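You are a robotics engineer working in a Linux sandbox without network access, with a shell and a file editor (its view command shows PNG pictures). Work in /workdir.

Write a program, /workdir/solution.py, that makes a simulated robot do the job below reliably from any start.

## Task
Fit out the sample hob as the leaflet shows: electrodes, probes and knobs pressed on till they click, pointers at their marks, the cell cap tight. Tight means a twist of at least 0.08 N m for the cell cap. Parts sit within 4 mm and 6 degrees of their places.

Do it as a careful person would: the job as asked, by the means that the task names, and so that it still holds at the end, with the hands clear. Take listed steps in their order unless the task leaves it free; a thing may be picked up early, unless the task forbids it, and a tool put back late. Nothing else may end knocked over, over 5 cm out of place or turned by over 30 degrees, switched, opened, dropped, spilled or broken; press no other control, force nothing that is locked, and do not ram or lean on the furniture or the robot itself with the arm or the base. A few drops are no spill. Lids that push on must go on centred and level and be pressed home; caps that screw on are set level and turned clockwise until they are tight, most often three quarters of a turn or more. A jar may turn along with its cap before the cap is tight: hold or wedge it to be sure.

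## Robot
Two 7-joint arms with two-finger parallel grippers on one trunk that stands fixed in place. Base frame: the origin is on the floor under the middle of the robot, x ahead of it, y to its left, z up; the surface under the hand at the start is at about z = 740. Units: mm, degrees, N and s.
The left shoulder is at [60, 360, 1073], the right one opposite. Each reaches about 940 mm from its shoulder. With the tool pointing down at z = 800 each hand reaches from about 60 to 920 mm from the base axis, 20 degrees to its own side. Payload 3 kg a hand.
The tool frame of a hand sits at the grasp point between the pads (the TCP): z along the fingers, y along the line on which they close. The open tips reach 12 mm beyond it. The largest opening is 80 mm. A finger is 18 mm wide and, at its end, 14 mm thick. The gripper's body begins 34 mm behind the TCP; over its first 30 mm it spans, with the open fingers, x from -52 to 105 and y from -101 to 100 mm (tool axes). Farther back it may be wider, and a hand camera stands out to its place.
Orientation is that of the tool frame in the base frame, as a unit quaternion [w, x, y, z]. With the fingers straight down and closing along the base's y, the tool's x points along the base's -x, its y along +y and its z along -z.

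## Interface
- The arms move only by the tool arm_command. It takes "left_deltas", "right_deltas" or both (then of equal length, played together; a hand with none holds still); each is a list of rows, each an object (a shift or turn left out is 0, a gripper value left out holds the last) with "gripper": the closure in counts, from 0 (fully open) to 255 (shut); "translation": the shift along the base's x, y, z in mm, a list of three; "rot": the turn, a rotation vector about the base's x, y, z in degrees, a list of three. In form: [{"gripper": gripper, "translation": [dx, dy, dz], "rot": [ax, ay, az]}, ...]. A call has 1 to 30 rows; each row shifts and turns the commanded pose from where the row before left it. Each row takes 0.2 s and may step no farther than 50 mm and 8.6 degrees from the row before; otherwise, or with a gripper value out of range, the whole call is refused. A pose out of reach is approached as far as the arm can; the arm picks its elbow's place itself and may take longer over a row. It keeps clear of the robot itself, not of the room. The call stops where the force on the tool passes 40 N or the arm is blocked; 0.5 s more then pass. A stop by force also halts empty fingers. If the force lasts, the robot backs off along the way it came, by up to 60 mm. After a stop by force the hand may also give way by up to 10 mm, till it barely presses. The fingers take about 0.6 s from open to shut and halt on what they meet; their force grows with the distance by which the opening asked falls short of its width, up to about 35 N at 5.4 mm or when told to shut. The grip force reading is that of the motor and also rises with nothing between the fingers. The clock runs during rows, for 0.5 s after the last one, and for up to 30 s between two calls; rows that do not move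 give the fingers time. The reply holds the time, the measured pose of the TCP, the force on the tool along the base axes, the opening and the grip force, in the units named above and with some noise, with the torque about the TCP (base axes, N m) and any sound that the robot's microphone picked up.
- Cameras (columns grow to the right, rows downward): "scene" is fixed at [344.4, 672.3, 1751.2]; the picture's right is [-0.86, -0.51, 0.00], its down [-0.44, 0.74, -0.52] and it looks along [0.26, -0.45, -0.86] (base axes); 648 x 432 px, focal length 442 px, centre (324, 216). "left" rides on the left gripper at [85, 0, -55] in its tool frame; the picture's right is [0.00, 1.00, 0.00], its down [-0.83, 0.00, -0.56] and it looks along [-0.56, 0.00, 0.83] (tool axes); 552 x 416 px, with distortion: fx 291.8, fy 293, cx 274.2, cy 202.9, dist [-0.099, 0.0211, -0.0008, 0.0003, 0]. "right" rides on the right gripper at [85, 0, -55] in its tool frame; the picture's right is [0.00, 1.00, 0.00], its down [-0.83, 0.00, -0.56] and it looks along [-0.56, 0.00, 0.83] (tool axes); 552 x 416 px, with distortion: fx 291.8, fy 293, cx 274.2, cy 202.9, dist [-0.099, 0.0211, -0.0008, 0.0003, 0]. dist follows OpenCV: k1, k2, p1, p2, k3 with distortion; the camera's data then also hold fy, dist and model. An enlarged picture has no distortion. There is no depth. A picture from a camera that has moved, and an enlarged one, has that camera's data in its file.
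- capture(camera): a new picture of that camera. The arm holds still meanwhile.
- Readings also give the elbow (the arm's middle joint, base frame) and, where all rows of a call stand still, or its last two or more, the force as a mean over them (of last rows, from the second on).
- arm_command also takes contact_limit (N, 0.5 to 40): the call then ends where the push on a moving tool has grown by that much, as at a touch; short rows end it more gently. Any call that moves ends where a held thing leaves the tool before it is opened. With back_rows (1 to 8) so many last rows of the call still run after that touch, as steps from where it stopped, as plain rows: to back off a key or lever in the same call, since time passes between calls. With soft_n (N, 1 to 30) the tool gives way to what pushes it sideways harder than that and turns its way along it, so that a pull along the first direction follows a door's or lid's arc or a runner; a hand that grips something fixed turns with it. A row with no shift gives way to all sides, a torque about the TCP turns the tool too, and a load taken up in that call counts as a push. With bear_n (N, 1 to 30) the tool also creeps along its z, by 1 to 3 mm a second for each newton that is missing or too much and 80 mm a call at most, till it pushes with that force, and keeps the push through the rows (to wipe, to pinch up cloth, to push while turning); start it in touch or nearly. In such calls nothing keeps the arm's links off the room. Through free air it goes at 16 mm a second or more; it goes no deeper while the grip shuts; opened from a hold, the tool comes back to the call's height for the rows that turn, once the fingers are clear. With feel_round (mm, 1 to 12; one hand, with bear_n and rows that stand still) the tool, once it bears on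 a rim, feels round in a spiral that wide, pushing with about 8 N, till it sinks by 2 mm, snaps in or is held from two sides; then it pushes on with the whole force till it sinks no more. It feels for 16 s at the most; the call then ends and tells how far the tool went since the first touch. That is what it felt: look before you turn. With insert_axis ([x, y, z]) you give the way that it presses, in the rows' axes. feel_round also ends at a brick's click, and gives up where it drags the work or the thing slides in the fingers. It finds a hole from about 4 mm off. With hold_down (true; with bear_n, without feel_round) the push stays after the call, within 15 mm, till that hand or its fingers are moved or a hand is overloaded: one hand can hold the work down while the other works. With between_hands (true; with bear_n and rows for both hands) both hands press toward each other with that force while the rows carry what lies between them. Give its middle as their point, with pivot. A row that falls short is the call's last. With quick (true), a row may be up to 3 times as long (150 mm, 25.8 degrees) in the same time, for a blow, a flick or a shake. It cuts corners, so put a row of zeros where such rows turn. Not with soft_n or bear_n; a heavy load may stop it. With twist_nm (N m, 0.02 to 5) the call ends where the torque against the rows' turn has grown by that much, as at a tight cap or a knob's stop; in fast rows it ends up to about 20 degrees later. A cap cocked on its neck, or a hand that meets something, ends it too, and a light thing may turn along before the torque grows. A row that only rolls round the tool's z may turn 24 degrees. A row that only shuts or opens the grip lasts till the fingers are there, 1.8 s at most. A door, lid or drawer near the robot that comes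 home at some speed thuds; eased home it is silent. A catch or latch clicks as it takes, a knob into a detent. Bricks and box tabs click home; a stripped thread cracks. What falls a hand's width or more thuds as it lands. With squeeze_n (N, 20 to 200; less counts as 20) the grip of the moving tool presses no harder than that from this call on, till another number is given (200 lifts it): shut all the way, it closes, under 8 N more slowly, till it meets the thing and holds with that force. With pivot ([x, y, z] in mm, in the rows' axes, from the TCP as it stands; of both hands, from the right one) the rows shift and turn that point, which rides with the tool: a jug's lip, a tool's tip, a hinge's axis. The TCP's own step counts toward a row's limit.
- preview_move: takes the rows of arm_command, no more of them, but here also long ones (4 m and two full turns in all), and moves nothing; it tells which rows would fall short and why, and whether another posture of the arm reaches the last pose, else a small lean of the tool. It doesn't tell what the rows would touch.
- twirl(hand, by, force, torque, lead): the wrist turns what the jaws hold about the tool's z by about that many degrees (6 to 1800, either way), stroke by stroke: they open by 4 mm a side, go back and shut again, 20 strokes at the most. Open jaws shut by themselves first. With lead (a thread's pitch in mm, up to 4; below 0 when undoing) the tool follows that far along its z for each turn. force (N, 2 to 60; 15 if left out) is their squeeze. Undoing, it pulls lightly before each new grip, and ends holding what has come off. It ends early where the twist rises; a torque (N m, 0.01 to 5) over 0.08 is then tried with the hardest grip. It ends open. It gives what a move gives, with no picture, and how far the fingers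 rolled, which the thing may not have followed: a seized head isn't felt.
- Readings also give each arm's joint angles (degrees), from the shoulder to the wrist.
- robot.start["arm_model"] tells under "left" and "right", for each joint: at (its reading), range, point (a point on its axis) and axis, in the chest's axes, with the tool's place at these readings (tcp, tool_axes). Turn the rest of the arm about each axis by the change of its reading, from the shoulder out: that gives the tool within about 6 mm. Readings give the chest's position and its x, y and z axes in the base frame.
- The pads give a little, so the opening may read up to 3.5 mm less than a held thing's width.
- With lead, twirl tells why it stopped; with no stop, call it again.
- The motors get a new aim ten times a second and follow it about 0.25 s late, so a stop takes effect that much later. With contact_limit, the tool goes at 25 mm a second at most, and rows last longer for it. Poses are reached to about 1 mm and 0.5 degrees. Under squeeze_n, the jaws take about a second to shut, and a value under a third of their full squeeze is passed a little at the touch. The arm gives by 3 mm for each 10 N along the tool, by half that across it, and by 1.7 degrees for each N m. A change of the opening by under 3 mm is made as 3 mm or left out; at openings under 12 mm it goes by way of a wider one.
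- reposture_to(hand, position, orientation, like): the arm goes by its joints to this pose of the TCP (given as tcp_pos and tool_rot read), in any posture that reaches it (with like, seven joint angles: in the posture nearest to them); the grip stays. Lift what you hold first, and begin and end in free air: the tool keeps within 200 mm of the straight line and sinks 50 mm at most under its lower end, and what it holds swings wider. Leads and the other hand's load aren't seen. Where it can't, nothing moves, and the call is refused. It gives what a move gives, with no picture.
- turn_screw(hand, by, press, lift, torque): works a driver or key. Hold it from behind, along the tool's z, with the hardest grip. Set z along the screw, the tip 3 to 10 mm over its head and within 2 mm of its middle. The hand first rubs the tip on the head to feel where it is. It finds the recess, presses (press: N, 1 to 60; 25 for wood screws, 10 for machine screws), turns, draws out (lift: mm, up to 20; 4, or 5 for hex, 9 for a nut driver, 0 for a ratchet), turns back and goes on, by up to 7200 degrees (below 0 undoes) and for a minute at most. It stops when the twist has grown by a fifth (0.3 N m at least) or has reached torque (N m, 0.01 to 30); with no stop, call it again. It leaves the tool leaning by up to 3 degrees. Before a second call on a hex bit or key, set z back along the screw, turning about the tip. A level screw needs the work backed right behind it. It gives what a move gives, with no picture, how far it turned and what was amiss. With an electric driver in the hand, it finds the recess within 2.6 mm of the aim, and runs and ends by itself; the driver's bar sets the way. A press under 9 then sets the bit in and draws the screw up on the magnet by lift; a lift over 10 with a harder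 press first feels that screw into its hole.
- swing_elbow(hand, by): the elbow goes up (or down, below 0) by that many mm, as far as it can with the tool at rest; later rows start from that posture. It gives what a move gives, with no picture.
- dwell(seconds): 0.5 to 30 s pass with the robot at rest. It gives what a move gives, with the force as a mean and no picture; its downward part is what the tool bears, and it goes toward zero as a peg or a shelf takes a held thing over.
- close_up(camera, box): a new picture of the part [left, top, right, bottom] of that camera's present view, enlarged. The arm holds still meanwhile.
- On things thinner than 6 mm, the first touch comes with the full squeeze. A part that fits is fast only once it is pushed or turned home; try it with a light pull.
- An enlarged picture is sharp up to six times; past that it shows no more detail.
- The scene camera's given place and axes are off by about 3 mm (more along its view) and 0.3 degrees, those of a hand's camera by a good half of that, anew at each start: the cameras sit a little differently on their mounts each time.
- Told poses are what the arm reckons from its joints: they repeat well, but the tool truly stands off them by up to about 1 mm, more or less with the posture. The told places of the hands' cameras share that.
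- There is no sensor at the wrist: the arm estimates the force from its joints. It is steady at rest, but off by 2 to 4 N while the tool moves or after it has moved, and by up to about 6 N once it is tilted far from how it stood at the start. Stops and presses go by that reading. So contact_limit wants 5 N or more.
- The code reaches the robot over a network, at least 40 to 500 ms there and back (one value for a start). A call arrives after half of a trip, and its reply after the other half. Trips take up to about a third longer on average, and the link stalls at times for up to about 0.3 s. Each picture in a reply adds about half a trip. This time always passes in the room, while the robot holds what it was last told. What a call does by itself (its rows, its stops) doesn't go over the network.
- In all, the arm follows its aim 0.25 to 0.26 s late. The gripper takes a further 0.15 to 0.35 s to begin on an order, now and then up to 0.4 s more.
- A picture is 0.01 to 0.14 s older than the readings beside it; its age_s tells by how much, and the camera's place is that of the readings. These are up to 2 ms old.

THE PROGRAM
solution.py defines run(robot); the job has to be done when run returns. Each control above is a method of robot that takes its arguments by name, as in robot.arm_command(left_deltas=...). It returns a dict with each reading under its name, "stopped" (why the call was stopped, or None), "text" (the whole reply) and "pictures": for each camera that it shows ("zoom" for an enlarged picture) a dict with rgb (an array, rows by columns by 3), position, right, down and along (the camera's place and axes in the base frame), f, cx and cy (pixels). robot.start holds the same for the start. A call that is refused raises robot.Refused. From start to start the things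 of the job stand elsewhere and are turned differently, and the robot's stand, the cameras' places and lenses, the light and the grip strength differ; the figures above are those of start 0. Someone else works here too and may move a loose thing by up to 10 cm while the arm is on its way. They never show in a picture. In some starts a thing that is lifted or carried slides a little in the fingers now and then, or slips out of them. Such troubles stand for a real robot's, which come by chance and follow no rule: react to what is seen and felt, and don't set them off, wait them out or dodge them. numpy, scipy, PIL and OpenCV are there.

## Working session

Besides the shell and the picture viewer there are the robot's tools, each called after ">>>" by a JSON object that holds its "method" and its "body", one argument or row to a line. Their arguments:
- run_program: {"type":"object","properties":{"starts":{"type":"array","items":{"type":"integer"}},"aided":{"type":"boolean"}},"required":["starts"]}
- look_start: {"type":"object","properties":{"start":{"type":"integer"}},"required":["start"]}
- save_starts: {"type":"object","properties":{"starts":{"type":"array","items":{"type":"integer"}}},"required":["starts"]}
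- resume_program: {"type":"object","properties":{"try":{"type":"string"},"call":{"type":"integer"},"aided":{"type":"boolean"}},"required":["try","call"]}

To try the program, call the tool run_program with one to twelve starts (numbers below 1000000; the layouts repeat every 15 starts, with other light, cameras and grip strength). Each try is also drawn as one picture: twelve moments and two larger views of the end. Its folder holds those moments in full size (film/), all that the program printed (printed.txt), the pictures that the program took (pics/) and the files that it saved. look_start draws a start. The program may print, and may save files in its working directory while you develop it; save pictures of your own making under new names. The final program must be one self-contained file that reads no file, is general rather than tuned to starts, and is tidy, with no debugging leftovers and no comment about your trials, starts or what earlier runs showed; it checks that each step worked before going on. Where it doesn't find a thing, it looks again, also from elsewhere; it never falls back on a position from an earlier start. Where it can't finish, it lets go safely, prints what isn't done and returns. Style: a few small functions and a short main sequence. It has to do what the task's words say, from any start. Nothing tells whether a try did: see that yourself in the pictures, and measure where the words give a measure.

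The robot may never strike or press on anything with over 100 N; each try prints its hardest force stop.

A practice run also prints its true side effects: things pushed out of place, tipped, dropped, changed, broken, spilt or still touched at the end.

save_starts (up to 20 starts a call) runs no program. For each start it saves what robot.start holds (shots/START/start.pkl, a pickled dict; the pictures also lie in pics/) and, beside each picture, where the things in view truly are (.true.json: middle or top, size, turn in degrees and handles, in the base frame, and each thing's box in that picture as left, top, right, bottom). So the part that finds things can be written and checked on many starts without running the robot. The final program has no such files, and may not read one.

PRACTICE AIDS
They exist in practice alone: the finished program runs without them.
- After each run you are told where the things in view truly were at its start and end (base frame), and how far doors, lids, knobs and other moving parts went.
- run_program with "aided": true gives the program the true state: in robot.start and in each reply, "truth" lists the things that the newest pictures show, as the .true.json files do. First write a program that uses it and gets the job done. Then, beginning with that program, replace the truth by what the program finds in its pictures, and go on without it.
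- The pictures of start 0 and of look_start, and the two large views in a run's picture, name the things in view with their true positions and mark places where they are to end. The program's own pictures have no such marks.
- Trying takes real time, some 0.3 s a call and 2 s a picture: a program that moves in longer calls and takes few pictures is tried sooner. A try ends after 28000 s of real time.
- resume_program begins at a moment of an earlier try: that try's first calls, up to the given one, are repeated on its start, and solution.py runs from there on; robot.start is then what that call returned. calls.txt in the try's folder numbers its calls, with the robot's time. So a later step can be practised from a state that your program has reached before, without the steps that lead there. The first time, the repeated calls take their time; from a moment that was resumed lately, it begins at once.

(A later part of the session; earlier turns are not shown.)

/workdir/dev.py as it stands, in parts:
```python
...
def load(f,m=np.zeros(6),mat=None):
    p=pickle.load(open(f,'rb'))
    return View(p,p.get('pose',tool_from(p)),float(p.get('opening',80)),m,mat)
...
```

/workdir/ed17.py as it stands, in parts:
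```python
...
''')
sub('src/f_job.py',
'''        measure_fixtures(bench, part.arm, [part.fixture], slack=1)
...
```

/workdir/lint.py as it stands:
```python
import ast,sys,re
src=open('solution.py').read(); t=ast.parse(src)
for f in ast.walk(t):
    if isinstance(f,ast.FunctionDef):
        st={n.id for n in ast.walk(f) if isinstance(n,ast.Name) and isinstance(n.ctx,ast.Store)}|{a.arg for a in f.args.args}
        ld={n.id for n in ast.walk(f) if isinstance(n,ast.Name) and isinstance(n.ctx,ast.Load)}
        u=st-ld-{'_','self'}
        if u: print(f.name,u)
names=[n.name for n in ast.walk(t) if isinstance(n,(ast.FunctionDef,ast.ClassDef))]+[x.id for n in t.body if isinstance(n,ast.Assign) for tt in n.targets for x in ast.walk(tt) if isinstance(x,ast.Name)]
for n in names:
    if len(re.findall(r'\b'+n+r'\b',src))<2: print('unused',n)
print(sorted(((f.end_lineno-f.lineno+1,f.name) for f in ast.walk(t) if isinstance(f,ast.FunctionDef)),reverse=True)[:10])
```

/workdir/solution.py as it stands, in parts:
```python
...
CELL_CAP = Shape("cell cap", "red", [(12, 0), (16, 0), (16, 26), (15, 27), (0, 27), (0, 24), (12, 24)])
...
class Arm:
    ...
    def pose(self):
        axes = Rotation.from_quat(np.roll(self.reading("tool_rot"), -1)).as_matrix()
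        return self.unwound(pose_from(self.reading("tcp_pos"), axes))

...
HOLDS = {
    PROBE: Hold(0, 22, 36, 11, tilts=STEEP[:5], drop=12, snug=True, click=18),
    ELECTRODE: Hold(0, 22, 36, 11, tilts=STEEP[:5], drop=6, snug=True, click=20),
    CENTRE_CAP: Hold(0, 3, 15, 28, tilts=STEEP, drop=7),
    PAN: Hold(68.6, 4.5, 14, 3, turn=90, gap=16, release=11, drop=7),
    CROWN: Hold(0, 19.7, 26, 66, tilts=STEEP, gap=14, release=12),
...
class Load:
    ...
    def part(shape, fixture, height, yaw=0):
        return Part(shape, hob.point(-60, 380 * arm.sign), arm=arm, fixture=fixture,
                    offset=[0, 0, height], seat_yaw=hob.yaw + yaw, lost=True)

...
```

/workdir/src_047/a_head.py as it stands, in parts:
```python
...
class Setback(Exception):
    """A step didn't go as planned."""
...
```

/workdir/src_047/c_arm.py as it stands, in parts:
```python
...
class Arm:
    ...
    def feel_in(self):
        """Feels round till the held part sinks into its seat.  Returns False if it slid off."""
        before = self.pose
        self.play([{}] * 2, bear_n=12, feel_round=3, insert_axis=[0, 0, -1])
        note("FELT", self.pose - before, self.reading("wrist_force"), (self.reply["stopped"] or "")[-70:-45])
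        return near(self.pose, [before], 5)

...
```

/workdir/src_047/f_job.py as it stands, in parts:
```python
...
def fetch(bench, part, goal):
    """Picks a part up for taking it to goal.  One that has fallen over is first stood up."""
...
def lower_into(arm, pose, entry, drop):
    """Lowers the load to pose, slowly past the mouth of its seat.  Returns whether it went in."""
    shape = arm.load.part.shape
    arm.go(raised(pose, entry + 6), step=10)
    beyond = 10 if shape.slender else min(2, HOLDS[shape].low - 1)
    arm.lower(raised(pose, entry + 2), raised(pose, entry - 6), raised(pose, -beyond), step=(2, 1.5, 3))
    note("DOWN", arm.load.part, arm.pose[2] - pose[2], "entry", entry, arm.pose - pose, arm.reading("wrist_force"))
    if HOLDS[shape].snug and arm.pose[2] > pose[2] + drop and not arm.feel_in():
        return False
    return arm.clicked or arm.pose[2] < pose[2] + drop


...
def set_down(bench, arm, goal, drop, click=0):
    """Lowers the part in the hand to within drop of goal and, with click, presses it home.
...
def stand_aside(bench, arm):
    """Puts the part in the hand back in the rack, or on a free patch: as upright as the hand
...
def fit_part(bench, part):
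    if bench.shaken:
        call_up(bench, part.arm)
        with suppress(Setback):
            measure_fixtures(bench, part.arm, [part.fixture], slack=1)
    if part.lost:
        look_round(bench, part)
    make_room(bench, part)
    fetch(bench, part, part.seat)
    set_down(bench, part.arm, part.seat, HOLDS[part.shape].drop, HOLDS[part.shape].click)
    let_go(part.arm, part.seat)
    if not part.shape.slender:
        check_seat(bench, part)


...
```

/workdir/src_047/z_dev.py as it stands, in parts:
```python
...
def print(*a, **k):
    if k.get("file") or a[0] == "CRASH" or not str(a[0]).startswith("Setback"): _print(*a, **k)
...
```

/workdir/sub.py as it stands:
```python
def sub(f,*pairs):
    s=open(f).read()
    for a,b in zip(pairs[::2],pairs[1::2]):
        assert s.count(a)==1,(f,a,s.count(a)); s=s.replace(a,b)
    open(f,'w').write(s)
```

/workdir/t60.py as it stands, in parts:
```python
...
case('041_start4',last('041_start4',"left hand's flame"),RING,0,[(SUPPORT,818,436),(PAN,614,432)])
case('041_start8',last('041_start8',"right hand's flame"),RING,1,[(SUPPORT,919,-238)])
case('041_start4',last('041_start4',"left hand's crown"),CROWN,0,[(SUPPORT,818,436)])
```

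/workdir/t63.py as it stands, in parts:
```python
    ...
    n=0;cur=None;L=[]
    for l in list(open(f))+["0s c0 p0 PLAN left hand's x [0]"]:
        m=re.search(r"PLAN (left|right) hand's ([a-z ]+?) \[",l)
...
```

```bash
cd /workdir; awk '$1>=64 && $1<=67' runs/047_start191/moves.txt | cut -c1-200; awk '$1>=14 && $1<=18' runs/047_start191/moves.txt | cut -c1-200; cat runs/047_start191/printed.txt | head; cat src/c_arm.py
```

```text
64 136 arm_com left 4  [741.8 220.7 825.8] [ 0.6 -0.9  0.9] 30.3 0.0 [ 39  50 -34  90  34  51 -18] 
65 138 arm_com left 10 6 [741.2 219.5 810.6] [-0.5 -0.3  0.5] 30.3 0.0 [ 39  52 -33  90  34  49 -18] STOP
66 140 arm_com left 6  [667.4 142.6 900.2] [ 0.7 -0.7 -0.3] 79.5 0.1 [ 53  35 -38 104  26  51 -16] 
15 38 arm_com right 4  [742.  -23.4 826.2] [ 0.4 -0.7  0.8] 29.6 0.2 [ 46  62 -32  66  33  61 -12] 
16 40 arm_com right 10 6 [742.5 -23.5 810.6] [ 1.2  0.9 -1. ] 29.6 0.2 [ 46  63 -31  66  33  60 -12] STOP
17 42 arm_com right 6  [667.8  11.7 900. ] [ 1.2 -1.  -0.4] 79.9 0.0 [ 58  45 -35  86  29  58 -15] 
The hob is fitted out.


# ------------------------------------------------------------------ the arms

TIP = 12.5
FULL_STRETCH = 717


def block(xs, ys, zs, step=10):
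    """Points on the faces of a block."""
    points = grid(*(np.linspace(a, b, 2 + int(abs(b - a) / step)) for a, b in (xs, ys, zs)))
    return points[((points == points.min(0)) | (points == points.max(0))).any(1)]


PAD = grid(span(9, 1), [0], np.arange(-5, TIP + .1, .5))
FINGER = np.vstack([block((-9, 9), (0, 14), (-5, TIP), 5), block((-10, 10), (10, 26), (-30, -20))])
PALM = np.vstack([block((-22, 22), (-103, 103), (-100, -32)), block((-55, -30), (-18, 18), (-82, -42)),
                  block((30, 114), (-14, 14), (-84, -46)), block((-45, 45), (-45, 45), (-150, -100), 30)])
WRIST = np.array([(x, y, -np.sqrt(60 ** 2 - x * x)) for x, y in grid(span(50, 25), span(130, 13))])


class Arm:
    def __init__(self, robot, side):
        self.robot, self.side, self.reply = robot, side, robot.start
        self.sign = 1 if side == "left" else -1
        self.shoulder = np.array([60, 360 * self.sign, 1073])
        self.mount, self.mat, self.load, self.clicked = np.zeros(6), None, None, False

    def reading(self, name):
        return np.array(self.reply[f"{self.side}_{name}"], float)

    @property
    def pose(self):
        axes = Rotation.from_quat(np.roll(self.reading("tool_rot"), -1)).as_matrix()
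        return self.unwound(pose_from(self.reading("tcp_pos"), axes))

    @property
    def opening(self):
        return float(self.reading("opening"))

    def wrist_turn(self, pose):
        """How far the last joint stands from the middle of its range in that pose."""
        return wrap(pose[3] - bearing(pose[:3] - self.shoulder) + 45 * self.sign)

    def unwound(self, pose):
        yaw = self.wrist_turn(pose) + bearing(pose[:3] - self.shoulder) - 45 * self.sign
        return np.r_[pose[:3], yaw, pose[4:]]

    def wrist(self, pose):
        """The middle of the wrist in that pose, and the axis that it bends about."""
        along = axes_of(pose)[:, 2]
        across = np.cross(along, pose[:3] - self.shoulder)
        across /= np.linalg.norm(across)
        return pose[:3] - 207 * along - 88 * np.cross(across, along), across

    def stretch(self, pose):
        return np.linalg.norm(self.wrist(pose)[0] - self.shoulder)

    def reaches(self, pose):
        """Whether the arm gets to a pose with its elbow up and its wrist within its ranges."""
        way, stretch = self.wrist(pose)[0] - self.shoulder, self.stretch(pose)
        if stretch > FULL_STRETCH or abs(self.wrist_turn(pose)) > 148:
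            return False
        forearm = angle_between(way, [0, 0, 1]) + np.degrees(np.arccos(stretch / 786 + 60.6 / stretch))
        outwards, sideways, _ = np.r_[pose[4:], 0] @ spun(bearing(way))
        return forearm + outwards < 197 and abs(sideways) < 32

    def points(self, pose, opening):
        """Points on the outside of the fingers, the hand and the wrist."""
        finger = FINGER + [0, opening / 2, 0]
        hand = np.vstack([PALM, finger, finger * [1, -1, 1]]) @ axes_of(pose).T + pose[:3]
        middle, across = self.wrist(pose)
        return np.vstack([hand, middle + WRIST @ [np.cross(across, [0, 0, 1]), across, [0, 0, 1]]])

    def holds(self, width=None):
        """Whether the pads press on something, and on something of that width if it is given."""
        fits = width is None or width - 9 < self.opening < width + 3
        return fits and self.opening > 1 and self.reading("gripper_force") > 4

    def carries(self):
        """Whether the load is still between the pads, and not something thinner from under it."""
        return self.load and self.holds() and self.opening > self.load.width - 7

    def ask(self, control, **arguments):
        try:
            return getattr(self.robot, control)(**arguments)
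        except self.robot.Refused as refusal:
            raise Setback(f"{control} was refused: {refusal}") from None

    def play(self, rows, **guard):
        """Plays rows.  Returns whether a touch ended them."""
        self.reply = self.ask("arm_command", **{f"{self.side}_deltas": rows}, **guard)
        self.clicked |= "snap" in self.reply["text"]
        stopped = self.reply["stopped"]
        if stopped and "as much as was asked" not in stopped and "feel_round" not in guard:
            raise Setback(stopped)
        return bool(stopped)

    def go(self, *poses, step=45, rest=0, opening=None, **guard):
        """Moves from the measured pose through the poses.  Returns whether a touch ended that."""
        path = [self.pose]
        for pose, stride in zip(map(self.unwound, poses), np.broadcast_to(step, len(poses))):
            change = pose - path[-1]
            count = max(np.linalg.norm(change[:3]) / stride, np.linalg.norm(change[3:]) / 7)
            path += list(np.linspace(path[-1], pose, int(np.ceil(count - .01)) + 1)[1:])
        path += [path[-1]] * rest
        for first in range(0, len(path) - 1, 30):
            leg = path[first:first + 31]
            rows = [{"translation": (b - a)[:3].tolist(),
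                     "rot": Rotation.from_matrix(axes_of(b) @ axes_of(a).T).as_rotvec(True).tolist()}
                    for a, b in zip(leg, leg[1:])]
            if opening is not None:
                rows[0]["gripper"] = round(255 * (1 - opening / 80))
            if self.play(rows, **guard):
                return True
        if "out of reach" in self.reply["text"] and np.linalg.norm(self.pose - path[-1]) > 5:
            raise Setback("a pose was out of reach")
        return False

    def rise(self, by, step=15):
        self.play([{"translation": [0, 0, step]}] * round(by / step))

    def lower(self, *poses, step):
        """Moves through the poses, but only as far as a touch."""
        return self.go(*poses, step=step, contact_limit=6 if self.stretch(poses[-1]) < 708 else 10)

    def feel_in(self):
        """Feels round till the held part sinks into its seat.  Returns False if it slid off."""
        before = self.pose
        self.play([{}] * 2, bear_n=12, feel_round=3, insert_axis=[0, 0, -1])
        note("FELT", self.pose - before, self.reading("wrist_force"), (self.reply["stopped"] or "")[-70:-45])
        return near(self.pose, [before], 5)

    def grip(self, opening):
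        self.play([{"gripper": round(255 * (1 - opening / 80))}])

    def untwist(self):
        """Brings the elbow back over the arm where the shoulder has wound up."""
        joints = self.reading("joint angles")
        if max(abs(joints[0]) - 30, abs(joints[2])) > 65:
            note("UNTWIST", joints)
            self.go(np.r_[self.pose[:2], 1020, self.pose[3:]])
            with suppress(Setback):
                self.reply = self.ask(
                    "reposture_to", hand=self.side, position=self.reading("tcp_pos").tolist(),
                    orientation=self.reading("tool_rot").tolist(),
                    like=[0, abs(joints[1]), 0, joints[3], 0, *joints[5:]])

    def look(self, points=None):
        """A picture of the hand's camera; with points, an enlarged one that holds them."""
        if points is None:
            picture = self.ask("capture", camera=self.side)["pictures"][self.side]
        else:
            picture = self.ask("close_up", camera=self.side, box=self.box_round(points))["pictures"]["zoom"]
        view = View(picture, self.pose, self.opening, self.mount, self.mat)
        self.mat = view.mat
        return view

    def box_round(self, points):
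        camera, pose = self.robot.start["pictures"][self.side], self.pose
        size = np.array(camera["rgb"].shape[1::-1])
        q = (points - camera_of(pose)) @ axes_of(pose) @ CAMERA_AXES.T
        uv = q[:, :2] / np.maximum(q[:, 2:], 20) * camera["f"] + [camera["cx"], camera["cy"]]
        half = size / 2 * np.clip((np.ptp(uv, axis=0) / size).max(), .2, .999)
        middle = np.clip((uv.min(0) + uv.max(0)) / 2, half + .1, size - half - .1)
        return np.r_[middle - half, middle + half].tolist()


def camera_pose(point, distance, heading, tilt, spin):
    """The pose from which the hand's camera has point in its middle."""
    return pose_at(point, heading, tilt, spin, CAMERA_AT + distance * CAMERA_AXES[2])
```

```bash
cd /workdir; sq() { sed -E "s/left hand's /l./g; s/right hand's /r./g; s/  +/ /g; s/\[ /[/g; s/ \]/]/g; s/^[0-9]+s //" | cut -c1-150; }; for s in 184 187 191; do echo == $s; grep -E "neck|cell cap|TWIRL" runs/047_start$s/log.txt | grep -v PUSH | sq; done
```

```text
== 184
c33 p13 FIXT neck [-1. 1.2 -0.] [0.4 0.1 -0.] 0.73 0.71
c41 p15 LOC l.cell cap [2.1 -1.2 0.] 0.72
c45 p16 LOC l.cell cap [4.2 -2. 0.] 0.76
c48 p17 LOC l.cell cap [4.7 -0.6 0.] 0.76
c51 p18 LOC l.cell cap [4.1 1.8 0.] 0.73
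c317 p84 FIXT neck [0.1 0.1 0.] [0.7 0.1 0.] 0.56 0.52
c332 p87 FIXT neck [0.1 0.1 -0.] [0.4 0. -0.] 0.49 0.48
c334 p88 LOC l.cell cap [-0.7 0. 0.] 0.76
c334 p88 PLAN l.cell cap [942. 461.1 740.3] 43.52 [939.4 461.1 764.5 -180. 45. 0.] 44 left
c338 p89 HELD l.cell cap [-0.1 0.2 -0.4] [-0. 0.3 -0.] 0.89 open 31.3 30.1
c341 p90 HELD l.cell cap [-0.3 0.4 -0.4] [-0.3 -1.4 -0.3] 0.85 open 31.3 30.3
c343 p90 DOWN l.cell cap 3.59 entry 17.0 [-0.5 -0.2 3.6 -0. -0.1 -0.] [0.1 1.5 1.9]
c345 p91 HELD l.cell cap [-0.1 0.2 -0.1] [-0.1 -0.5 -0.1] 0.88 open 31.3 29.7
c347 p91 DOWN l.cell cap 4.73 entry 17.0 [0. 0.2 4.7 -0. 0.4 0.1] [1.7 1.7 2.1]
c349 p92 HELD l.cell cap [-0. 0.4 0.] [-0.3 -0.1 -0.4] 0.88 open 31.3 30.2
c351 p92 DOWN l.cell cap 4.71 entry 17.0 [-0.4 0.3 4.7 -0. 0.2 -0.] [3.4 0.5 1.6]
c353 p93 HELD l.cell cap [-0.1 0.3 -0.1] [-0.2 -0. -0.2] 0.9 open 31.3 30.5
c355 p93 DOWN l.cell cap 3.73 entry 17.0 [0.2 -0.1 3.7 0.2 -0.2 -0.3] [2.9 0.5 0.4]
c357 p94 HELD l.cell cap [0.1 0.4 0.1] [-0.4 0.1 -0.4] 0.91 open 31.3 30.1
c359 p94 DOWN l.cell cap 4.8 entry 17.0 [0.5 0.8 4.8 0. -0.2 0.1] [2.5 0.6 2.4]
c361 p95 HELD l.cell cap [0.1 0.3 0.1] [-0.1 0. -0.1] 0.87 open 31.3 30.0
c363 p95 DOWN l.cell cap 4.19 entry 17.0 [-0.5 -0.5 4.2 0.5 0.1 0.2] [2.2 1.5 1.]
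c363 p95 SETBACK l.cell cap the l.cell cap doesn't go in
c365 p95 ASIDE l.cell cap [780. 460. 740.3] 0.18 -> 0 2.51 [777.8 460.2 764. -179.6 46.6 0.6]
c376 p97 FIXT neck [0.5 0.1 -0.] [0.6 0.3 0.] 0.49 0.48
c378 p98 LOC l.cell cap [0.7 -1.1 0.] 0.73
c378 p98 PLAN l.cell cap [780.7 458.9 740.3] 0.0 [780.7 458.9 761.8 -165. 0. 0.] 44 left
c382 p99 HELD l.cell cap [-0.2 0.5 -0.3] [-0.6 0.3 0.] 0.95 open 30.6 30.3
c385 p100 HELD l.cell cap [0. 0.5 0.] [-0.6 -0. 0.] 0.95 open 30.6 30.1
c387 p100 DOWN l.cell cap 0.35 entry 17.0 [-0.4 0.1 0.4 0.2 -0.2 0.1] [2.2 -0.5 1.6]
c391 p101 SEAT l.cell cap [-0.2 0.1 0.] 0.74 [-0. 0.2 0.] 0.43 0.78 0
c395 p101 TWIRL [684.9 99.5 827.7 -130.5 0.9 0.5] the twist at the wrist rose to the torque asked for
c398 p102 SEAT l.cell cap [-0.2 0.3 0.] 0.71 [-0.1 0.3 -0.3] 0.35 0.72 0
== 187
c33 p13 FIXT neck [-1.7 4.3 -0.] [0.6 -0.5 -0.] 0.66 0.65
c41 p15 LOC l.cell cap [0.5 1.7 0.] 0.74
c45 p16 LOC l.cell cap [-2.2 -1.1 0.] 0.76
c48 p17 LOC l.cell cap [-2.9 0. 0.] 0.74
c296 p75 FIXT neck [-0.5 -0.3 -0.] [0.6 0.1 -0.] 0.57 0.53
c311 p78 FIXT neck [-0.6 -0. -0.] [0.2 -0.4 -0.] 0.52 0.49
c313 p79 LOC l.cell cap [-1. -0.5 0.] 0.65
c313 p79 PLAN l.cell cap [936. 455.9 740.] 34.17 [933.5 455.9 764.2 -180. 45. 0.] 44 left
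c317 p80 HELD l.cell cap [0.3 -0.3 0.5] [-0.1 0.2 -0.1] 0.8 open 30.7 33.4
c320 p81 HELD l.cell cap [-0.4 1. -0.1] [-2. -0.6 -2.] 0.7 open 30.7 33.2
c322 p81 DOWN l.cell cap 3.2 entry 17.0 [-0.5 -0.1 3.2 0.5 -0.2 -0.1] [0. -0.1 -1.1]
c324 p82 HELD l.cell cap [-0.1 -0.1 -0.1] [-0.9 -0.4 -0.9] 0.66 open 30.7 32.9
c326 p82 DOWN l.cell cap 9.13 entry 17.0 [0.5 -0.1 9.1 0.2 0.1 -0.1] [1. -0.8 -0.1]
c328 p83 HELD l.cell cap [0.3 -0.1 0.4] [-0.6 0.2 -0.6] 0.82 open 30.7 32.6
c330 p83 DOWN l.cell cap 9.15 entry 17.0 [-0.3 0.6 9.2 -0.1 0.1 -0.2] [-0.4 -0.5 -0.4]
c332 p84 HELD l.cell cap [-0.7 -0.1 -0.1] [-0.6 -0.9 -0.7] 0.9 open 30.7 32.8
c334 p84 DOWN l.cell cap 8.65 entry 17.0 [-0.4 0.2 8.6 -0.1 0.3 -0.] [0.4 -0.7 -0.7]
c336 p85 HELD l.cell cap [0.2 0.4 0.3] [-1.2 0.3 -1.3] 0.9 open 30.7 32.8
c338 p85 DOWN l.cell cap 8.23 entry 17.0 [0.6 0.6 8.2 0. 0.1 0.4] [0.3 -0.1 -0.1]
c340 p86 HELD l.cell cap [-0.2 0.1 -0.2] [-0.9 -0.2 -0.9] 0.85 open 30.7 33.3
c342 p86 DOWN l.cell cap 3.28 entry 17.0 [-1.6 0.8 3.3 0.1 -0. 0.5] [-1.8 -0.1 0.9]
c342 p86 SETBACK l.cell cap the l.cell cap doesn't go in
c344 p86 ASIDE l.cell cap [780. 460. 739.4] 0.27 -> 0 2.74 [777.6 459.5 764. -179.8 46.7 1.6]
c355 p88 FIXT neck [-1.6 1.7 -0.] [0.1 -0.2 -0.] 0.47 0.49
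c357 p89 LOC l.cell cap [-0.6 -0.6 -0.] 0.67
c357 p89 PLAN l.cell cap [779.4 459.4 739.4] 0.0 [779.4 459.4 760.9 -165. 0. 0.] 44 left
c361 p90 HELD l.cell cap [0. -0.3 0.] [0.1 -0.6 -0.] 0.95 open 31.2 32.9
c364 p91 HELD l.cell cap [-0.1 -0.4 -0.1] [0.4 -0. 0.] 0.9 open 31.2 33.4
c366 p91 DOWN l.cell cap 0.07 entry 17.0 [-0.4 0.2 0.1 -0. -0.1 0.2] [-0.7 -0.3 -0.3]
c370 p92 SEAT l.cell cap [-0.3 0.3 0.] 0.68 [-0.3 0.4 0.1] 0.23 0.73 0
c374 p92 TWIRL [683.1 102. 823.7 -129.4 0.7 -0.1] the twist at the wrist rose to the torque asked for
c377 p93 SEAT l.cell cap [-0.4 0.5 0.] 0.76 [-0.5 0.3 -0.3] 0.19 0.77 0
== 191
c69 p24 FIXT neck [-1.4 1.9 0.] [-0.1 0.5 -0.] 0.71 0.69
c77 p26 LOC l.cell cap [2.6 -0.1 0.] 0.74
c81 p27 LOC l.cell cap [4.1 -1.5 0.] 0.73
c84 p28 LOC l.cell cap [4.7 0.2 -0.] 0.77
c354 p102 FIXT neck [0.7 -0.2 0.] [-0.5 0.4 -0.] 0.56 0.48
c369 p105 FIXT neck [0.1 0. -0.] [0.8 0.3 -0.] 0.51 0.47
c371 p106 LOC l.cell cap [0.5 -0.1 0.] 0.82
c371 p106 PLAN l.cell cap [945.2 458.1 740.] 47.49 [942.6 458.1 764.2 -180. 45. 0.] 44 left
c375 p107 HELD l.cell cap [0.8 0.3 -1.7] [0.1 -1.7 0.1] 0.6 open 31.1 30.6
c378 p108 HELD l.cell cap [-0.6 0.4 -0.8] [-0.1 -0.4 -0.1] 0.73 open 31.1 30.5
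c380 p108 DOWN l.cell cap 6.87 entry 17.0 [1.1 0.1 6.9 -0.2 0.2 0.3] [-0.1 0.8 3.1]
c382 p109 HELD l.cell cap [-2. -0.4 -3.3] [0.6 -10.3 0.6] 0.49 open 31.1 30.8
c382 p109 SETBACK l.cell cap the l.cell cap doesn't go in
c384 p109 ASIDE l.cell cap [780. 460. 740.1] 10.26 -> 10 2.88 [780. 459.8 764.6 -180. 47.4 0.1]
c395 p111 FIXT neck [0.2 0.2 -0.] [0.2 0.6 -0.] 0.53 0.48
c397 p112 LOC l.cell cap [6.6 -0.7 0.] 0.8
c397 p112 PLAN l.cell cap [784.3 459.5 742.9] 0.0 [784.3 459.5 764.4 -165. 0. 0.] 44 left
c401 p113 HELD l.cell cap [-2.1 0.4 1.9] [0.3 0.2 0.] 0.96 open 31.1 30.9
c404 p114 HELD l.cell cap [-0.4 0. 0.6] [0.4 0.1 -0.] 0.94 open 31.1 31.0
c406 p114 DOWN l.cell cap 0.44 entry 17.0 [-0.1 0.1 0.4 0.2 0.2 0.2] [0. -0.7 1.2]
c410 p115 SEAT l.cell cap [-0.1 -0.1 0.] 0.75 [0.1 -0.1 0.1] 0.46 0.79 0
c414 p115 TWIRL [685.4 99.8 828.2 -132.2 -0.1 0.7] the twist at the wrist rose to the torque asked for
c417 p116 SEAT l.cell cap [0.5 0. -0.] 0.7 [1. 0.2 -0.1] 1.07 0.71 0
```

```bash
cd /workdir; cat > t70.py <<'E'
import glob,re,sys
for d in sorted(glob.glob('runs/04[0-7]_start*'))+sorted(glob.glob('runs/03[6-9]_start*')):
    try: L=open(d+'/log.txt').read().split('\n')
    except: continue
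    out=[]
    for l in L:
        if 'cell cap' in l and ' PLAN ' in l:
            m=re.findall(r'\[([^\]]*)\]',l); p=list(map(float,m[1].split())); out.append('P(%d,%d,t%d)'%(p[0],p[1],p[4]))
        if 'cell cap' in l and ' DOWN ' in l:
            out.append(l.split('cell cap')[1].split()[0][:3])
        if 'cell cap' in l and 'SETBACK' in l: out.append('SB')
    print(d[5:], ' '.join(out))
E
python t70.py
```

```text
040_start136 P(936,450,t40) 0.2
040_start137 P(939,458,t45) 3.7 -0.
040_start138 P(936,457,t45) 0.7
040_start139 P(940,460,t45) 0.9
040_start140 P(935,452,t45) 4.7 -0.
040_start141 P(941,455,t45) 0.0
040_start142 
040_start143 P(940,455,t45) 1.3
040_start144 P(937,452,t45) 0.7
040_start145 P(936,450,t40) -0.
040_start146 P(943,457,t45) 0.5
040_start147 
041_start2 SB SB SB SB SB SB
041_start4 SB SB SB SB SB SB
041_start5 P(938,460,t39) SB P(937,461,t39) SB P(934,460,t34) SB P(929,459,t29) P(699,266,t0) P(749,249,t-12) P(685,268,t0)
041_start6 SB SB SB SB SB SB
041_start8 P(940,456,t39) P(704,261,t0) P(713,240,t44) P(703,263,t0)
041_start9 SB SB SB SB SB SB
042_start142 P(940,455,t45) -0.
042_start147 P(935,455,t45) 5.8 0.3
042_start148 P(938,455,t45) 5.5 4.3 4.8 -0.
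042_start149 P(937,452,t45) 0.1
042_start150 P(938,457,t45) 0.2
042_start151 P(933,457,t45) 3.4 -0.
042_start152 P(944,447,t45) 6.5 0.2
042_start153 P(936,459,t45) 4.7 3.7 3.8 -0.
042_start154 P(942,459,t45) 0.0
042_start155 P(943,454,t45) -1.
042_start156 P(944,453,t45) 0.0
042_start157 P(932,456,t45) 1.1
044_start170 P(938,455,t45) 0.6
044_start171 P(942,456,t45) -0.
044_start172 P(936,454,t45) 5.8 0.1
044_start173 P(941,459,t45) 1.1
044_start174 P(944,447,t45) 0.2
044_start175 P(931,451,t45) 1.7
044_start176 P(941,457,t45) -0.
044_start177 P(937,446,t40) 1.6
044_start178 P(937,460,t45) 4.5 0.4
044_start179 P(938,453,t45) 0.4
044_start180 P(937,459,t45) 0.2
044_start181 P(935,459,t45) 0.6
045_start171 
045_start178 
046_start171 P(942,453,t45) 0.2
046_start178 P(937,458,t45) 0.1
047_start182 P(935,450,t45) 0.5
047_start183 P(932,461,t45) 0.3
047_start184 P(939,461,t45) 3.5 4.7 4.7 3.7 4.8 4.1 SB P(780,458,t0) 0.3
047_start185 P(937,458,t45) 0.3
047_start186 P(941,455,t45) 0.0
047_start187 P(933,455,t45) 3.2 9.1 9.1 8.6 8.2 3.2 SB P(779,459,t0) 0.0
047_start188 P(936,455,t45) 0.9
047_start189 P(937,450,t45) -0.
047_start190 P(939,448,t40) 0.4
047_start191 P(942,458,t45) 6.8 SB P(784,459,t0) 0.4
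047_start192 P(936,450,t40) 0.1
047_start193 P(936,457,t45) 5.5 0.4
036_start100 P(935,450,t45) 5.0 0.0
036_start101 P(939,460,t45) 0.6
036_start102 P(933,447,t45) 0.5
036_start103 P(942,454,t45) 0.4
036_start104 P(937,452,t45) 3.9 -1.
036_start105 SB P(935,459,t45) 0.5
036_start106 P(936,458,t45) 4.8 -0.
036_start107 P(938,452,t45) 0.2
036_start108 P(937,459,t45) 0.7
036_start109 
036_start110 P(941,459,t45) 5.6 0.0
036_start111 P(943,454,t45) 0.0
037_start112 SB P(930,458,t45) 4.6 0.9
037_start113 P(936,458,t45) 1.0
037_start114 P(933,451,t45) 5.7 5.4 5.2 -0.
037_start115 P(931,460,t45) 5.0 0.4
037_start116 P(939,461,t45) 0.2
037_start117 P(935,449,t45) 0.4
037_start118 P(937,457,t45) 0.1
037_start119 P(939,451,t45) 4.6 4.7 4.8 -0.
037_start120 P(938,458,t45) 0.9
037_start121 P(932,447,t45) 3.1 1.1
037_start122 P(938,450,t45) 0.2
037_start123 P(936,456,t45) 5.2 4.5 4.3 -0.
038_start124 P(942,447,t45) -0.
038_start125 P(939,456,t45) 5.5 -0.
038_start126 P(943,454,t45) 0.4
038_start127 P(937,460,t45) 0.2
038_start128 P(938,459,t45) 0.7
038_start129 P(936,458,t45) -0.
038_start130 P(937,453,t45) 5.0 3.9 -0.
038_start131 P(941,459,t45) 0.9
038_start132 P(940,450,t45) 0.4
038_start133 P(941,458,t45) 0.1
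038_start134 P(941,452,t45) 0.1
038_start135 P(938,454,t45) 5.2 0.9
```

```bash
cd /workdir; sq() { sed -E "s/left hand's /l./g; s/right hand's /r./g; s/  +/ /g; s/\[ /[/g; s/ \]/]/g; s/^[0-9]+s //" | cut -c1-150; }; grep -E "l.*cell( |\$)|SETBACK|FELL" runs/047_start182/log.txt | grep -v "cell cap" | sq; awk '$1>=333 && $1<=343' runs/047_start182/moves.txt | cut -c1-150; grep -l "limit at" runs/0[34]*/log.txt | tr '\n' ' '; grep -h "limit at" runs/04*/log.txt | grep -v SETBACK | cut -c1-130
```

```text
c35 p14 LOC l.cell [0.7 -1.4 0.] 0.64
c35 p14 PLAN l.cell [587.4 99.9 744.] 0.01 [587.4 99.9 796. -195. 0. 0.] 26 left
c61 p20 DOWN l.cell 15.7 entry 16.0 [0.6 -0.2 15.7 0. -0.6 0.2] [1.2 -0.1 1.5]
c65 p20 DOWN l.cell 11.9 entry 16.0 [-0. -0.6 11.9 0. 0.1 -0.1] [0.2 1.4 1.8]
c69 p20 DOWN l.cell 10.0 entry 16.0 [0.5 0.1 10. 0.5 0.5 -0.2] [0.5 -0.3 0.7]
c73 p20 DOWN l.cell -8.9 entry 16.0 [-0.9 -0.3 -8.9 -0.1 0.1 0.1] [-1.7 -0.3 3.4]
c224 p50 SETBACK r.flame ring stopped in row 6 (right hand): the held thing left the tool; the commanded pose is now the measured one
c228 p50 FELL r.flame ring [730.6 -329.3 861.2]
c331 p85 LOC l.cell [-0.9 1.5 -0.] 0.1
c333 p86 LOC l.cell [2. -0.9 0.] 0.5
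c335 p87 LOC l.cell [-4.6 2.6 0.] 0.19
c335 p87 PLAN l.cell [589.4 99. 744.] 0.32 [589.4 99. 796. -120. 0. 0.] 26 left
c338 p87 SETBACK l.cell the fingers didn't close on the l.cell
c356 p92 EXAM l.cell [589.4 99. 769.] [600.7 94.9 770.2] 2.21 0.0
c362 p95 EXAM l.cell [553. 60. 762.] [522. 63.6 746.4] 84.74 0.57
c366 p97 EXAM l.cell [544. 69. 765.2] [522.2 63.3 746.2] 84.56 0.57
c366 p97 PLAN l.cell [522. 63.6 746.4] 28.3 [553.7 57.6 758.7 -10. -34.5 6.1] 23.94 left
c370 p97 ASIDE l.cell [681.1 285.2 797.4] 84.74 -> 0 0.5 [673.9 291.3 831. -40.2 37.8 -31.9]
c376 p98 LOC l.cell [-0.1 -0.3 -0.] 0.88
c376 p98 PLAN l.cell [680.9 284.9 797.4] 0.58 [680.9 284.9 849.4 -45. 0. 0.] 26 left
c383 p98 DOWN l.cell -0.2 entry 38.0 [0.7 0.2 -0.2 0.1 -0.3 0.1] [-0.5 1.2 0.3]
334 706 arm_com left 15  [554.2 126.1 840.4] [-0.5  0.5  0.7] 79.7 0.1 [ -24   31   39  129 -110   10   -2] 
336 709 arm_com left 6  [589.6  98.9 814. ] [ 1.8 -0.5  0.2] 25.9 0.1 [-22  45  49 115 -50  45 -62] 
337 710 arm_com left 2 6 [588.8  99.  796.3] [ 0.  -0.2 -0.7] 25.9 0.1 [-21  47  47 114 -52  43 -61] 
338 711 arm_com left 1  [588.7  98.9 796.4] [ 0.4  0.1 -0.7] 0.0 18.8 [-20  47  47 114 -52  43 -61] 
339 713 arm_com left 3  [588.7  98.9 796.3] [ 0.3  0.1 -0.8] 0.0 18.9 [-20  47  47 114 -52  43 -61] 
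340 714 arm_com left 1  [588.7  98.9 796.4] [ 0.5  0.2 -0.7] 12.0 0.1 [-20  47  47 114 -52  43 -61] 
341 715 arm_com left 3  [589.7  99.5 841.2] [ 0.9  0.2 -1.7] 12.0 0.2 [-24  42  52 116 -47  46 -64] 
342 716 arm_com right 3  [ 620.5 -359.6  979.7] [-0.4 -0.9 -0.7] 79.7 0.1 [ 21   9 -22 122   4  50 -48] 
343 717 arm_com right 1  [ 620.5 -359.6  979.7] [-0.5 -0.8 -0.7] 79.7 0.1 [ 21   9 -22 122   4  50 -48] 
runs/035_start97/log.txt runs/037_start115/log.txt runs/040_start147/log.txt runs/047_start191/log.txt 333s c157 p37   ! stopped in row 15 (right hand): the force on the tool passed its limit at 40 N (the readings are from after the 
67s c29 p11   ! stopped in row 7 (left hand): the force on the tool passed its limit at 40 N (the readings are from after the stop
```

```bash
cd /workdir; sed -n 1,184p src/a_head.py
```

```text
"""Fits out the sample hob, step by step in the order of its leaflet.

Lengths are in mm and angles in degrees.  A hand pose is the array (x, y, z, yaw, lean x,
lean y); its lean points the way that the fingertips stand off the vertical.  The place of
a thing is the middle of its foot.
"""
from contextlib import suppress
from dataclasses import KW_ONLY, dataclass, field
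from functools import cached_property
from itertools import groupby, product

import cv2
import numpy as np
from scipy.ndimage import map_coordinates, uniform_filter1d
from scipy.optimize import least_squares
from scipy.spatial.transform import Rotation


class Setback(Exception):
    """A step didn't go as planned."""


class Missing(Setback):
    """A search from all round didn't find a part."""


# ------------------------------------------------------------------ geometry

def polar(radius, angle, z=0.0):
    a = np.radians(angle)
    return np.stack(np.broadcast_arrays(radius * np.cos(a), radius * np.sin(a), z), -1)


def bearing(vector):
    return np.degrees(np.arctan2(vector[1], vector[0]))


def wrap(angle, period=360):
    return (angle + period / 2) % period - period / 2


def grid(*axes):
    return np.stack(np.meshgrid(*axes, indexing="ij"), -1).reshape(-1, len(axes)).astype(float)


def span(half, step):
    return np.arange(-(half // step), half // step + 1) * step


def rotation(vector):
    return Rotation.from_rotvec(vector, degrees=True).as_matrix()


def spun(yaw):
    return rotation([0, 0, yaw])


def axes_of(pose):
    return rotation([pose[5], -pose[4], 0]) @ spun(pose[3]) @ np.diag([-1, 1, -1])


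def pose_at(point, heading=0, tilt=0, spin=0, tool_point=(0, 0, 0)):
    """The pose that has tool_point at point and leans by tilt towards heading."""
    pose = np.r_[point, heading + spin, polar(tilt, heading)[:2]].astype(float)
    pose[:3] -= axes_of(pose) @ tool_point
    return pose


def pose_from(point, axes):
    lean = polar(np.degrees(np.arccos(min(1, -axes[2, 2]))), bearing(axes[:, 2]))[:2]
    yaw = -bearing((axes_of(np.r_[0, 0, 0, 0, lean]).T @ axes)[:, 0])
    return np.r_[point, yaw, lean]


def tipped(pose, turn, about):
    return pose_from(about + turn @ (pose[:3] - about), turn @ axes_of(pose))


def tilt_of(axes):
    return np.degrees(np.arccos(np.clip(axes[2, 2], -1, 1)))


def leaning(tilt, heading):
    """The turn that takes an upright thing's top towards heading."""
    return rotation(polar(tilt, heading + 90))


def angle_between(a, b):
    return np.degrees(np.arctan2(np.linalg.norm(np.cross(a, b)), a @ b))


def near(point, places, within=9):
    """Whether a point lies straight over or under one of the places."""
    return any(np.hypot(*(point - place)[:2]) < within for place in places)


def shifted(pose, by):
    return pose + np.r_[by, 0, 0, 0]


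def raised(pose, by):
    return shifted(pose, (0, 0, by))


# ------------------------------------------------------------------ the hob and its parts

@dataclass(eq=False)
class Shape:
    """A turned shape; its profile of (radius, height) runs anticlockwise.  Stripes tell the
    colours at some heights, marks where its pointer or arms are."""
    name: str
    colour: str
    profile: list
    stripes: dict = None
    marks: list = ()
    mark_colour: str = ""
    period: int = 0

    def __post_init__(self):
        self.profile = np.array(self.profile, float)
        self.radius, self.height = self.profile.max(0)
        self.bore, self.top = self.profile[:, 0].min(), max([self.height] + [z for _, z in self.marks])
        self.small = self.radius < 30
        self.tall, self.slender = self.height > self.radius, self.height > 3 * self.radius
        self.stripes = {colour: self.rings(heights, .4 * (self.bore - self.radius), 45) for colour, heights
                        in (self.stripes or {self.colour: [self.height / 2]}).items()}
        section = np.zeros((int(self.height * 4) + 3, int(self.radius * 4) + 3), np.uint8)
        cv2.fillPoly(section, [np.int32(self.profile * 4 + .5)], 1)
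        self.section = cv2.erode(section, np.ones((3, 3), np.uint8)) > 0
        self.tops = (section * np.arange(len(section))[:, None]).max(0) / 4

    def contains(self, points):
        r = np.minimum(np.hypot(points[..., 0], points[..., 1]) * 4 + .5, len(self.tops) - 1)
        z = np.clip(points[..., 2] * 4 + .5, -1, len(self.section) - 1)
        return self.section[np.floor(z).astype(int), r.astype(int)]

    def rings(self, heights, margin=0, step=15):
        return polar(self.radius + margin, *grid(np.arange(0, 360, step), heights).T)

    def turns(self, step):
        """The turns about its axis after which the shape still fits its seat."""
        return range(0, 360, self.period or step)

    def attitudes(self, step):
        """The ways that the shape may lie after a fall, that many degrees apart."""
        steepest = 135 if self.slender else 180 if self.tall else 90 if self.radius < 50 else 45
        for tilt in np.arange(0, steepest + 1, step):
            count = max(1, round(360 * np.sin(np.radians(tilt)) / step))
            yield from (leaning(tilt, 360 * i / count) for i in range(count))

    def credit(self, axes):
        """The weight of a match: a flat shape seldom stands on edge, but any edge looks like that."""
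        return 1 if self.tall or tilt_of(axes) < 62 else .7


ROD = [(0, 0), (2.2, 0), (2.5, 8.5), (5.45, 8.5), (5.45, 12.6), (5.45, 36.1)]
PROBE = Shape("flame probe", "copper", ROD + [(2.9, 36.1), (1.8, 43), (0, 43)],
              {"copper": [16, 24, 33], "brass": [10.5]})
ELECTRODE = Shape("electrode", "light", ROD + [(1.1, 36.1), (.6, 43), (0, 43)],
                  {"light": [16, 24, 33], "brass": [10.5]})
CENTRE_CAP = Shape("centre cap", "gold", [(10.4, 0), (14, 0), (14, 15), (13, 16), (0, 16), (0, 12),
                                          (9.4, 12), (9.4, 1)])
PAN = Shape("drip pan", "light", [(40, 0), (70, 0), (70, 14.4), (67.3, 14.4), (67.3, 3), (40, 3)])
CROWN = Shape("crown", "light", [(29.3, 0), (33, 0), (33, 7), (44, 7), (44, 19), (32, 19),
                                 (32, 26), (29.3, 26)])
RING = Shape("flame ring", "gold", [(35.5, 0), (45, 0), (45, 12.8), (33.8, 12.8), (33.8, 1.7)])
SUPPORT = Shape("pan support", "dark", [(71.6, 0), (78.3, 0), (78.3, 10.4), (71.6, 10.4)],
                marks=[(r, 54) for r in (49, 56, 63, 69)] + [(75, z) for z in (22, 32, 42, 58)],
                mark_colour="dark", period=90)
CELL = Shape("cell", "copper", [(0, 0), (7, 0), (7, 33.3), (7, 47.4), (2.6, 47.4), (2.6, 50), (0, 50)],
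             {"blue": [12, 19], "copper": [37, 44]})
CELL_CAP = Shape("cell cap", "red", [(12, 0), (16, 0), (16, 26), (15, 27), (0, 27), (0, 24), (12, 24)])
SEAL = Shape("knob seal", "light", [(4.7, 0), (22, 0), (22, 6), (5.5, 6), (4.7, 5)])
KNOB = Shape("knob", "dark", [(5, 0), (18, 0), (18, 21), (16, 23), (0, 23), (0, 14), (4.3, 14)],
             marks=[(r, 23.3) for r in (10, 12, 14, 16)], mark_colour="warm", period=360)
BURNER = Shape("burner", "dark", [(0, 0), (39, 0), (39, 12), (34, 12), (34, .3), (9, .3),
                                  (9, 33), (8, 34), (0, 34)])
NECK = Shape("neck", "dark", [(7.6, 0), (11.5, 0), (11.5, 12), (7.6, 12)])
ROD_HOLDER = Shape("holder", "light", [(0, 0), (8, 0), (8, 12), (0, 12)])
CELL_HOLDER = Shape("holder", "light", [(0, 0), (12, 0), (12, 16), (0, 16)])
SHAFT = Shape("shaft", "gold", [(0, 0), (4, 0), (4, 20), (3, 21), (0, 21)])

LEAFLET = [(PROBE, ELECTRODE), (CENTRE_CAP, PAN), (CROWN,), (RING,), (SUPPORT,), (CELL,),
           (CELL_CAP,), (SEAL,), (KNOB,)]
```

```bash
cd /workdir; cat > t71.py <<'E'
import glob,re,sys
for d in sorted(glob.glob('runs/03[6-9]_start*'))+sorted(glob.glob('runs/04[0247]_start*')):
    try: L=open(d+'/log.txt').read().split('\n')
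    except: continue
    out=[]
    for l in L:
        if "cell " in l and 'cell cap' not in l:
            if ' PLAN ' in l: out.append('P')
            if ' DOWN ' in l: out.append(l.split('cell')[1].split()[0][:4])
            if 'SETBACK' in l: out.append('SB')
        if ' PUSH ' in l: out.append('u')
    s=' '.join(out).replace('u u','uu').replace('u u','uu')
    if len(out)-out.count('u')>4: print(d[5:], s)
E
python t71.py; sed -n 1,200p runs/047_start182/log.txt | awk '$2>="c35" && length($2)==3' | grep -E "c(3[5-9]|[4-6][0-9]|7[0-6]) " | sed -E "s/left hand's /l./g; s/  +/ /g" | cut -c1-150
```

```text
036_start105 P P P P 2.47 P uuuu -0.1 P 0.3
037_start112 P P P 1.67 P uu 1.0 P 1.3
040_start138 P uuuuu -0.0 P SB P P 1.84 P 0.1
047_start182 P uuuuu 15.7 11.9 10.0 -8.9 P SB P P -0.2
82s c35 p14 LOC l.cell [ 0.7 -1.4 0. ] 0.64
82s c35 p14 PLAN l.cell [587.4 99.9 744. ] 0.01 [ 587.4 99.9 796. -195. 0. 0. ] 26 left
91s c41 p15 LOC l.cell cap [ 1.8 -1.6 0. ] 0.7
91s c41 p15 PUSH [945.9 299. 740. ] 10.22 [921. 271. 794.9 180. 32. 0. ]
97s c45 p16 LOC l.cell cap [ 2.4 -0.7 0. ] 0.77
97s c45 p16 PUSH [947.2 330.3 740. ] 5.53 [922.8 302.3 794.9 180. 32. 0. ]
102s c48 p17 LOC l.cell cap [ 2.5 -1.9 0. ] 0.77
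102s c48 p17 PUSH [948. 360.3 740. ] 0.0 [923.2 327.3 793.9 190. 33.5 5.9]
106s c51 p18 LOC l.cell cap [-1.3 -1.4 0. ] 0.81
106s c51 p18 PUSH [944.2 390.8 740. ] 0.0 [920.4 358. 794.9 190. 31.5 5.6]
110s c54 p19 LOC l.cell cap [-1.1 -2.6 0. ] 0.7
110s c54 p19 PUSH [941.3 420.1 740. ] 0.0 [918.1 387.6 795.8 190. 29.5 5.2]
115s c57 p20 LOC l.cell cap [-2.5 -1.8 0. ] 0.74
124s c61 p20 DOWN l.cell 15.7 entry 16.0 [ 0.6 -0.2 15.7 0. -0.6 0.2] [ 1.2 -0.1 1.5]
141s c62 p20 FELT [ 1.4 1. -4.3 -0.1 0.6 0.2] [ 0.2 -0.7 8.9] 
147s c65 p20 DOWN l.cell 11.9 entry 16.0 [-0. -0.6 11.9 0. 0.1 -0.1] [0.2 1.4 1.8]
164s c66 p20 FELT [ 2. 0.9 -2.2 1.3 0.2 0. ] [ 1.1 -0.5 6.9] 
170s c69 p20 DOWN l.cell 10.0 entry 16.0 [ 0.5 0.1 10. 0.5 0.5 -0.2] [ 0.5 -0.3 0.7]
184s c70 p20 FELT [ -6.3 -5.6 -25.7 0. -3.3 -0.8] [ 0. -1.2 0.2] or is held from two side
191s c73 p20 DOWN l.cell -8.9 entry 16.0 [-0.9 -0.3 -8.9 -0.1 0.1 0.1] [-1.7 -0.3 3.4]
```

```bash
cd /workdir; python - <<'E'
from sub import sub
sub('src/f_job.py', """    fetch(bench, part, part.seat)
    set_down(bench, part.arm, part.seat, HOLDS""", """    fetch(bench, part, part.seat)
    if part.shape is CELL_CAP and np.hypot(*part.arm.pose[4:]) > 20:
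        # A thread wants an upright hand: stand the cap nearer, and take it anew.
        stand_aside(bench, part.arm)
        fetch(bench, part, part.seat)
    set_down(bench, part.arm, part.seat, HOLDS""")
E
./build.sh; python lint.py; grep -n "thread wants" solution.py
```

```text
1655 solution.py
run {'box'}
unused __post_init__
unused __str__
unused __getattr__
[(38, 'survey'), (31, 'push_into_reach'), (30, 'fit_shape'), (28, 'stand_aside'), (28, 'measure_load'), (27, 'track_down'), (22, 'fit_anyhow'), (22, 'calibrate'), (20, 'visible_rims'), (20, 'sightings')]
1502:        # A thread wants an upright hand: stand the cap nearer, and take it anew.
```

```bash
cd /workdir; grep -E " DOWN .*(cell [-0-9]|probe|electrode)" runs/03[5-9]*/log.txt runs/04[0247]*/log.txt | sed -E "s/left hand's /l./g; s/right hand's /r./g; s/flame probe/probe/; s/  +/ /g" | awk '$6 < -2.5' | cut -c1-150; grep -E " DOWN .*(cell [-0-9])" runs/03[5-9]*/log.txt runs/04[0247]*/log.txt | wc -l
```

```text
runs/047_start182/log.txt:191s c73 p20 DOWN l.cell -8.9 entry 16.0 [-0.9 -0.3 -8.9 -0.1 0.1 0.1] [-1.7 -0.3 3.4]
195
```

```bash
cd /workdir; python - <<'E'
from sub import sub
sub('src/f_job.py', """    if HOLDS[shape].snug and arm.pose[2] > pose[2] + drop and not arm.feel_in():""", """    if arm.pose[2] < pose[2] - 6:
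        raise Setback(f"the {arm.load.part} has missed its seat")
    if HOLDS[shape].snug and arm.pose[2] > pose[2] + drop and not arm.feel_in():""")
E
./build.sh; python lint.py | head -4; rm -rf src_048; cp -r src src_048
```

```text
1657 solution.py
run {'box'}
unused __post_init__
unused __str__
unused __getattr__
```

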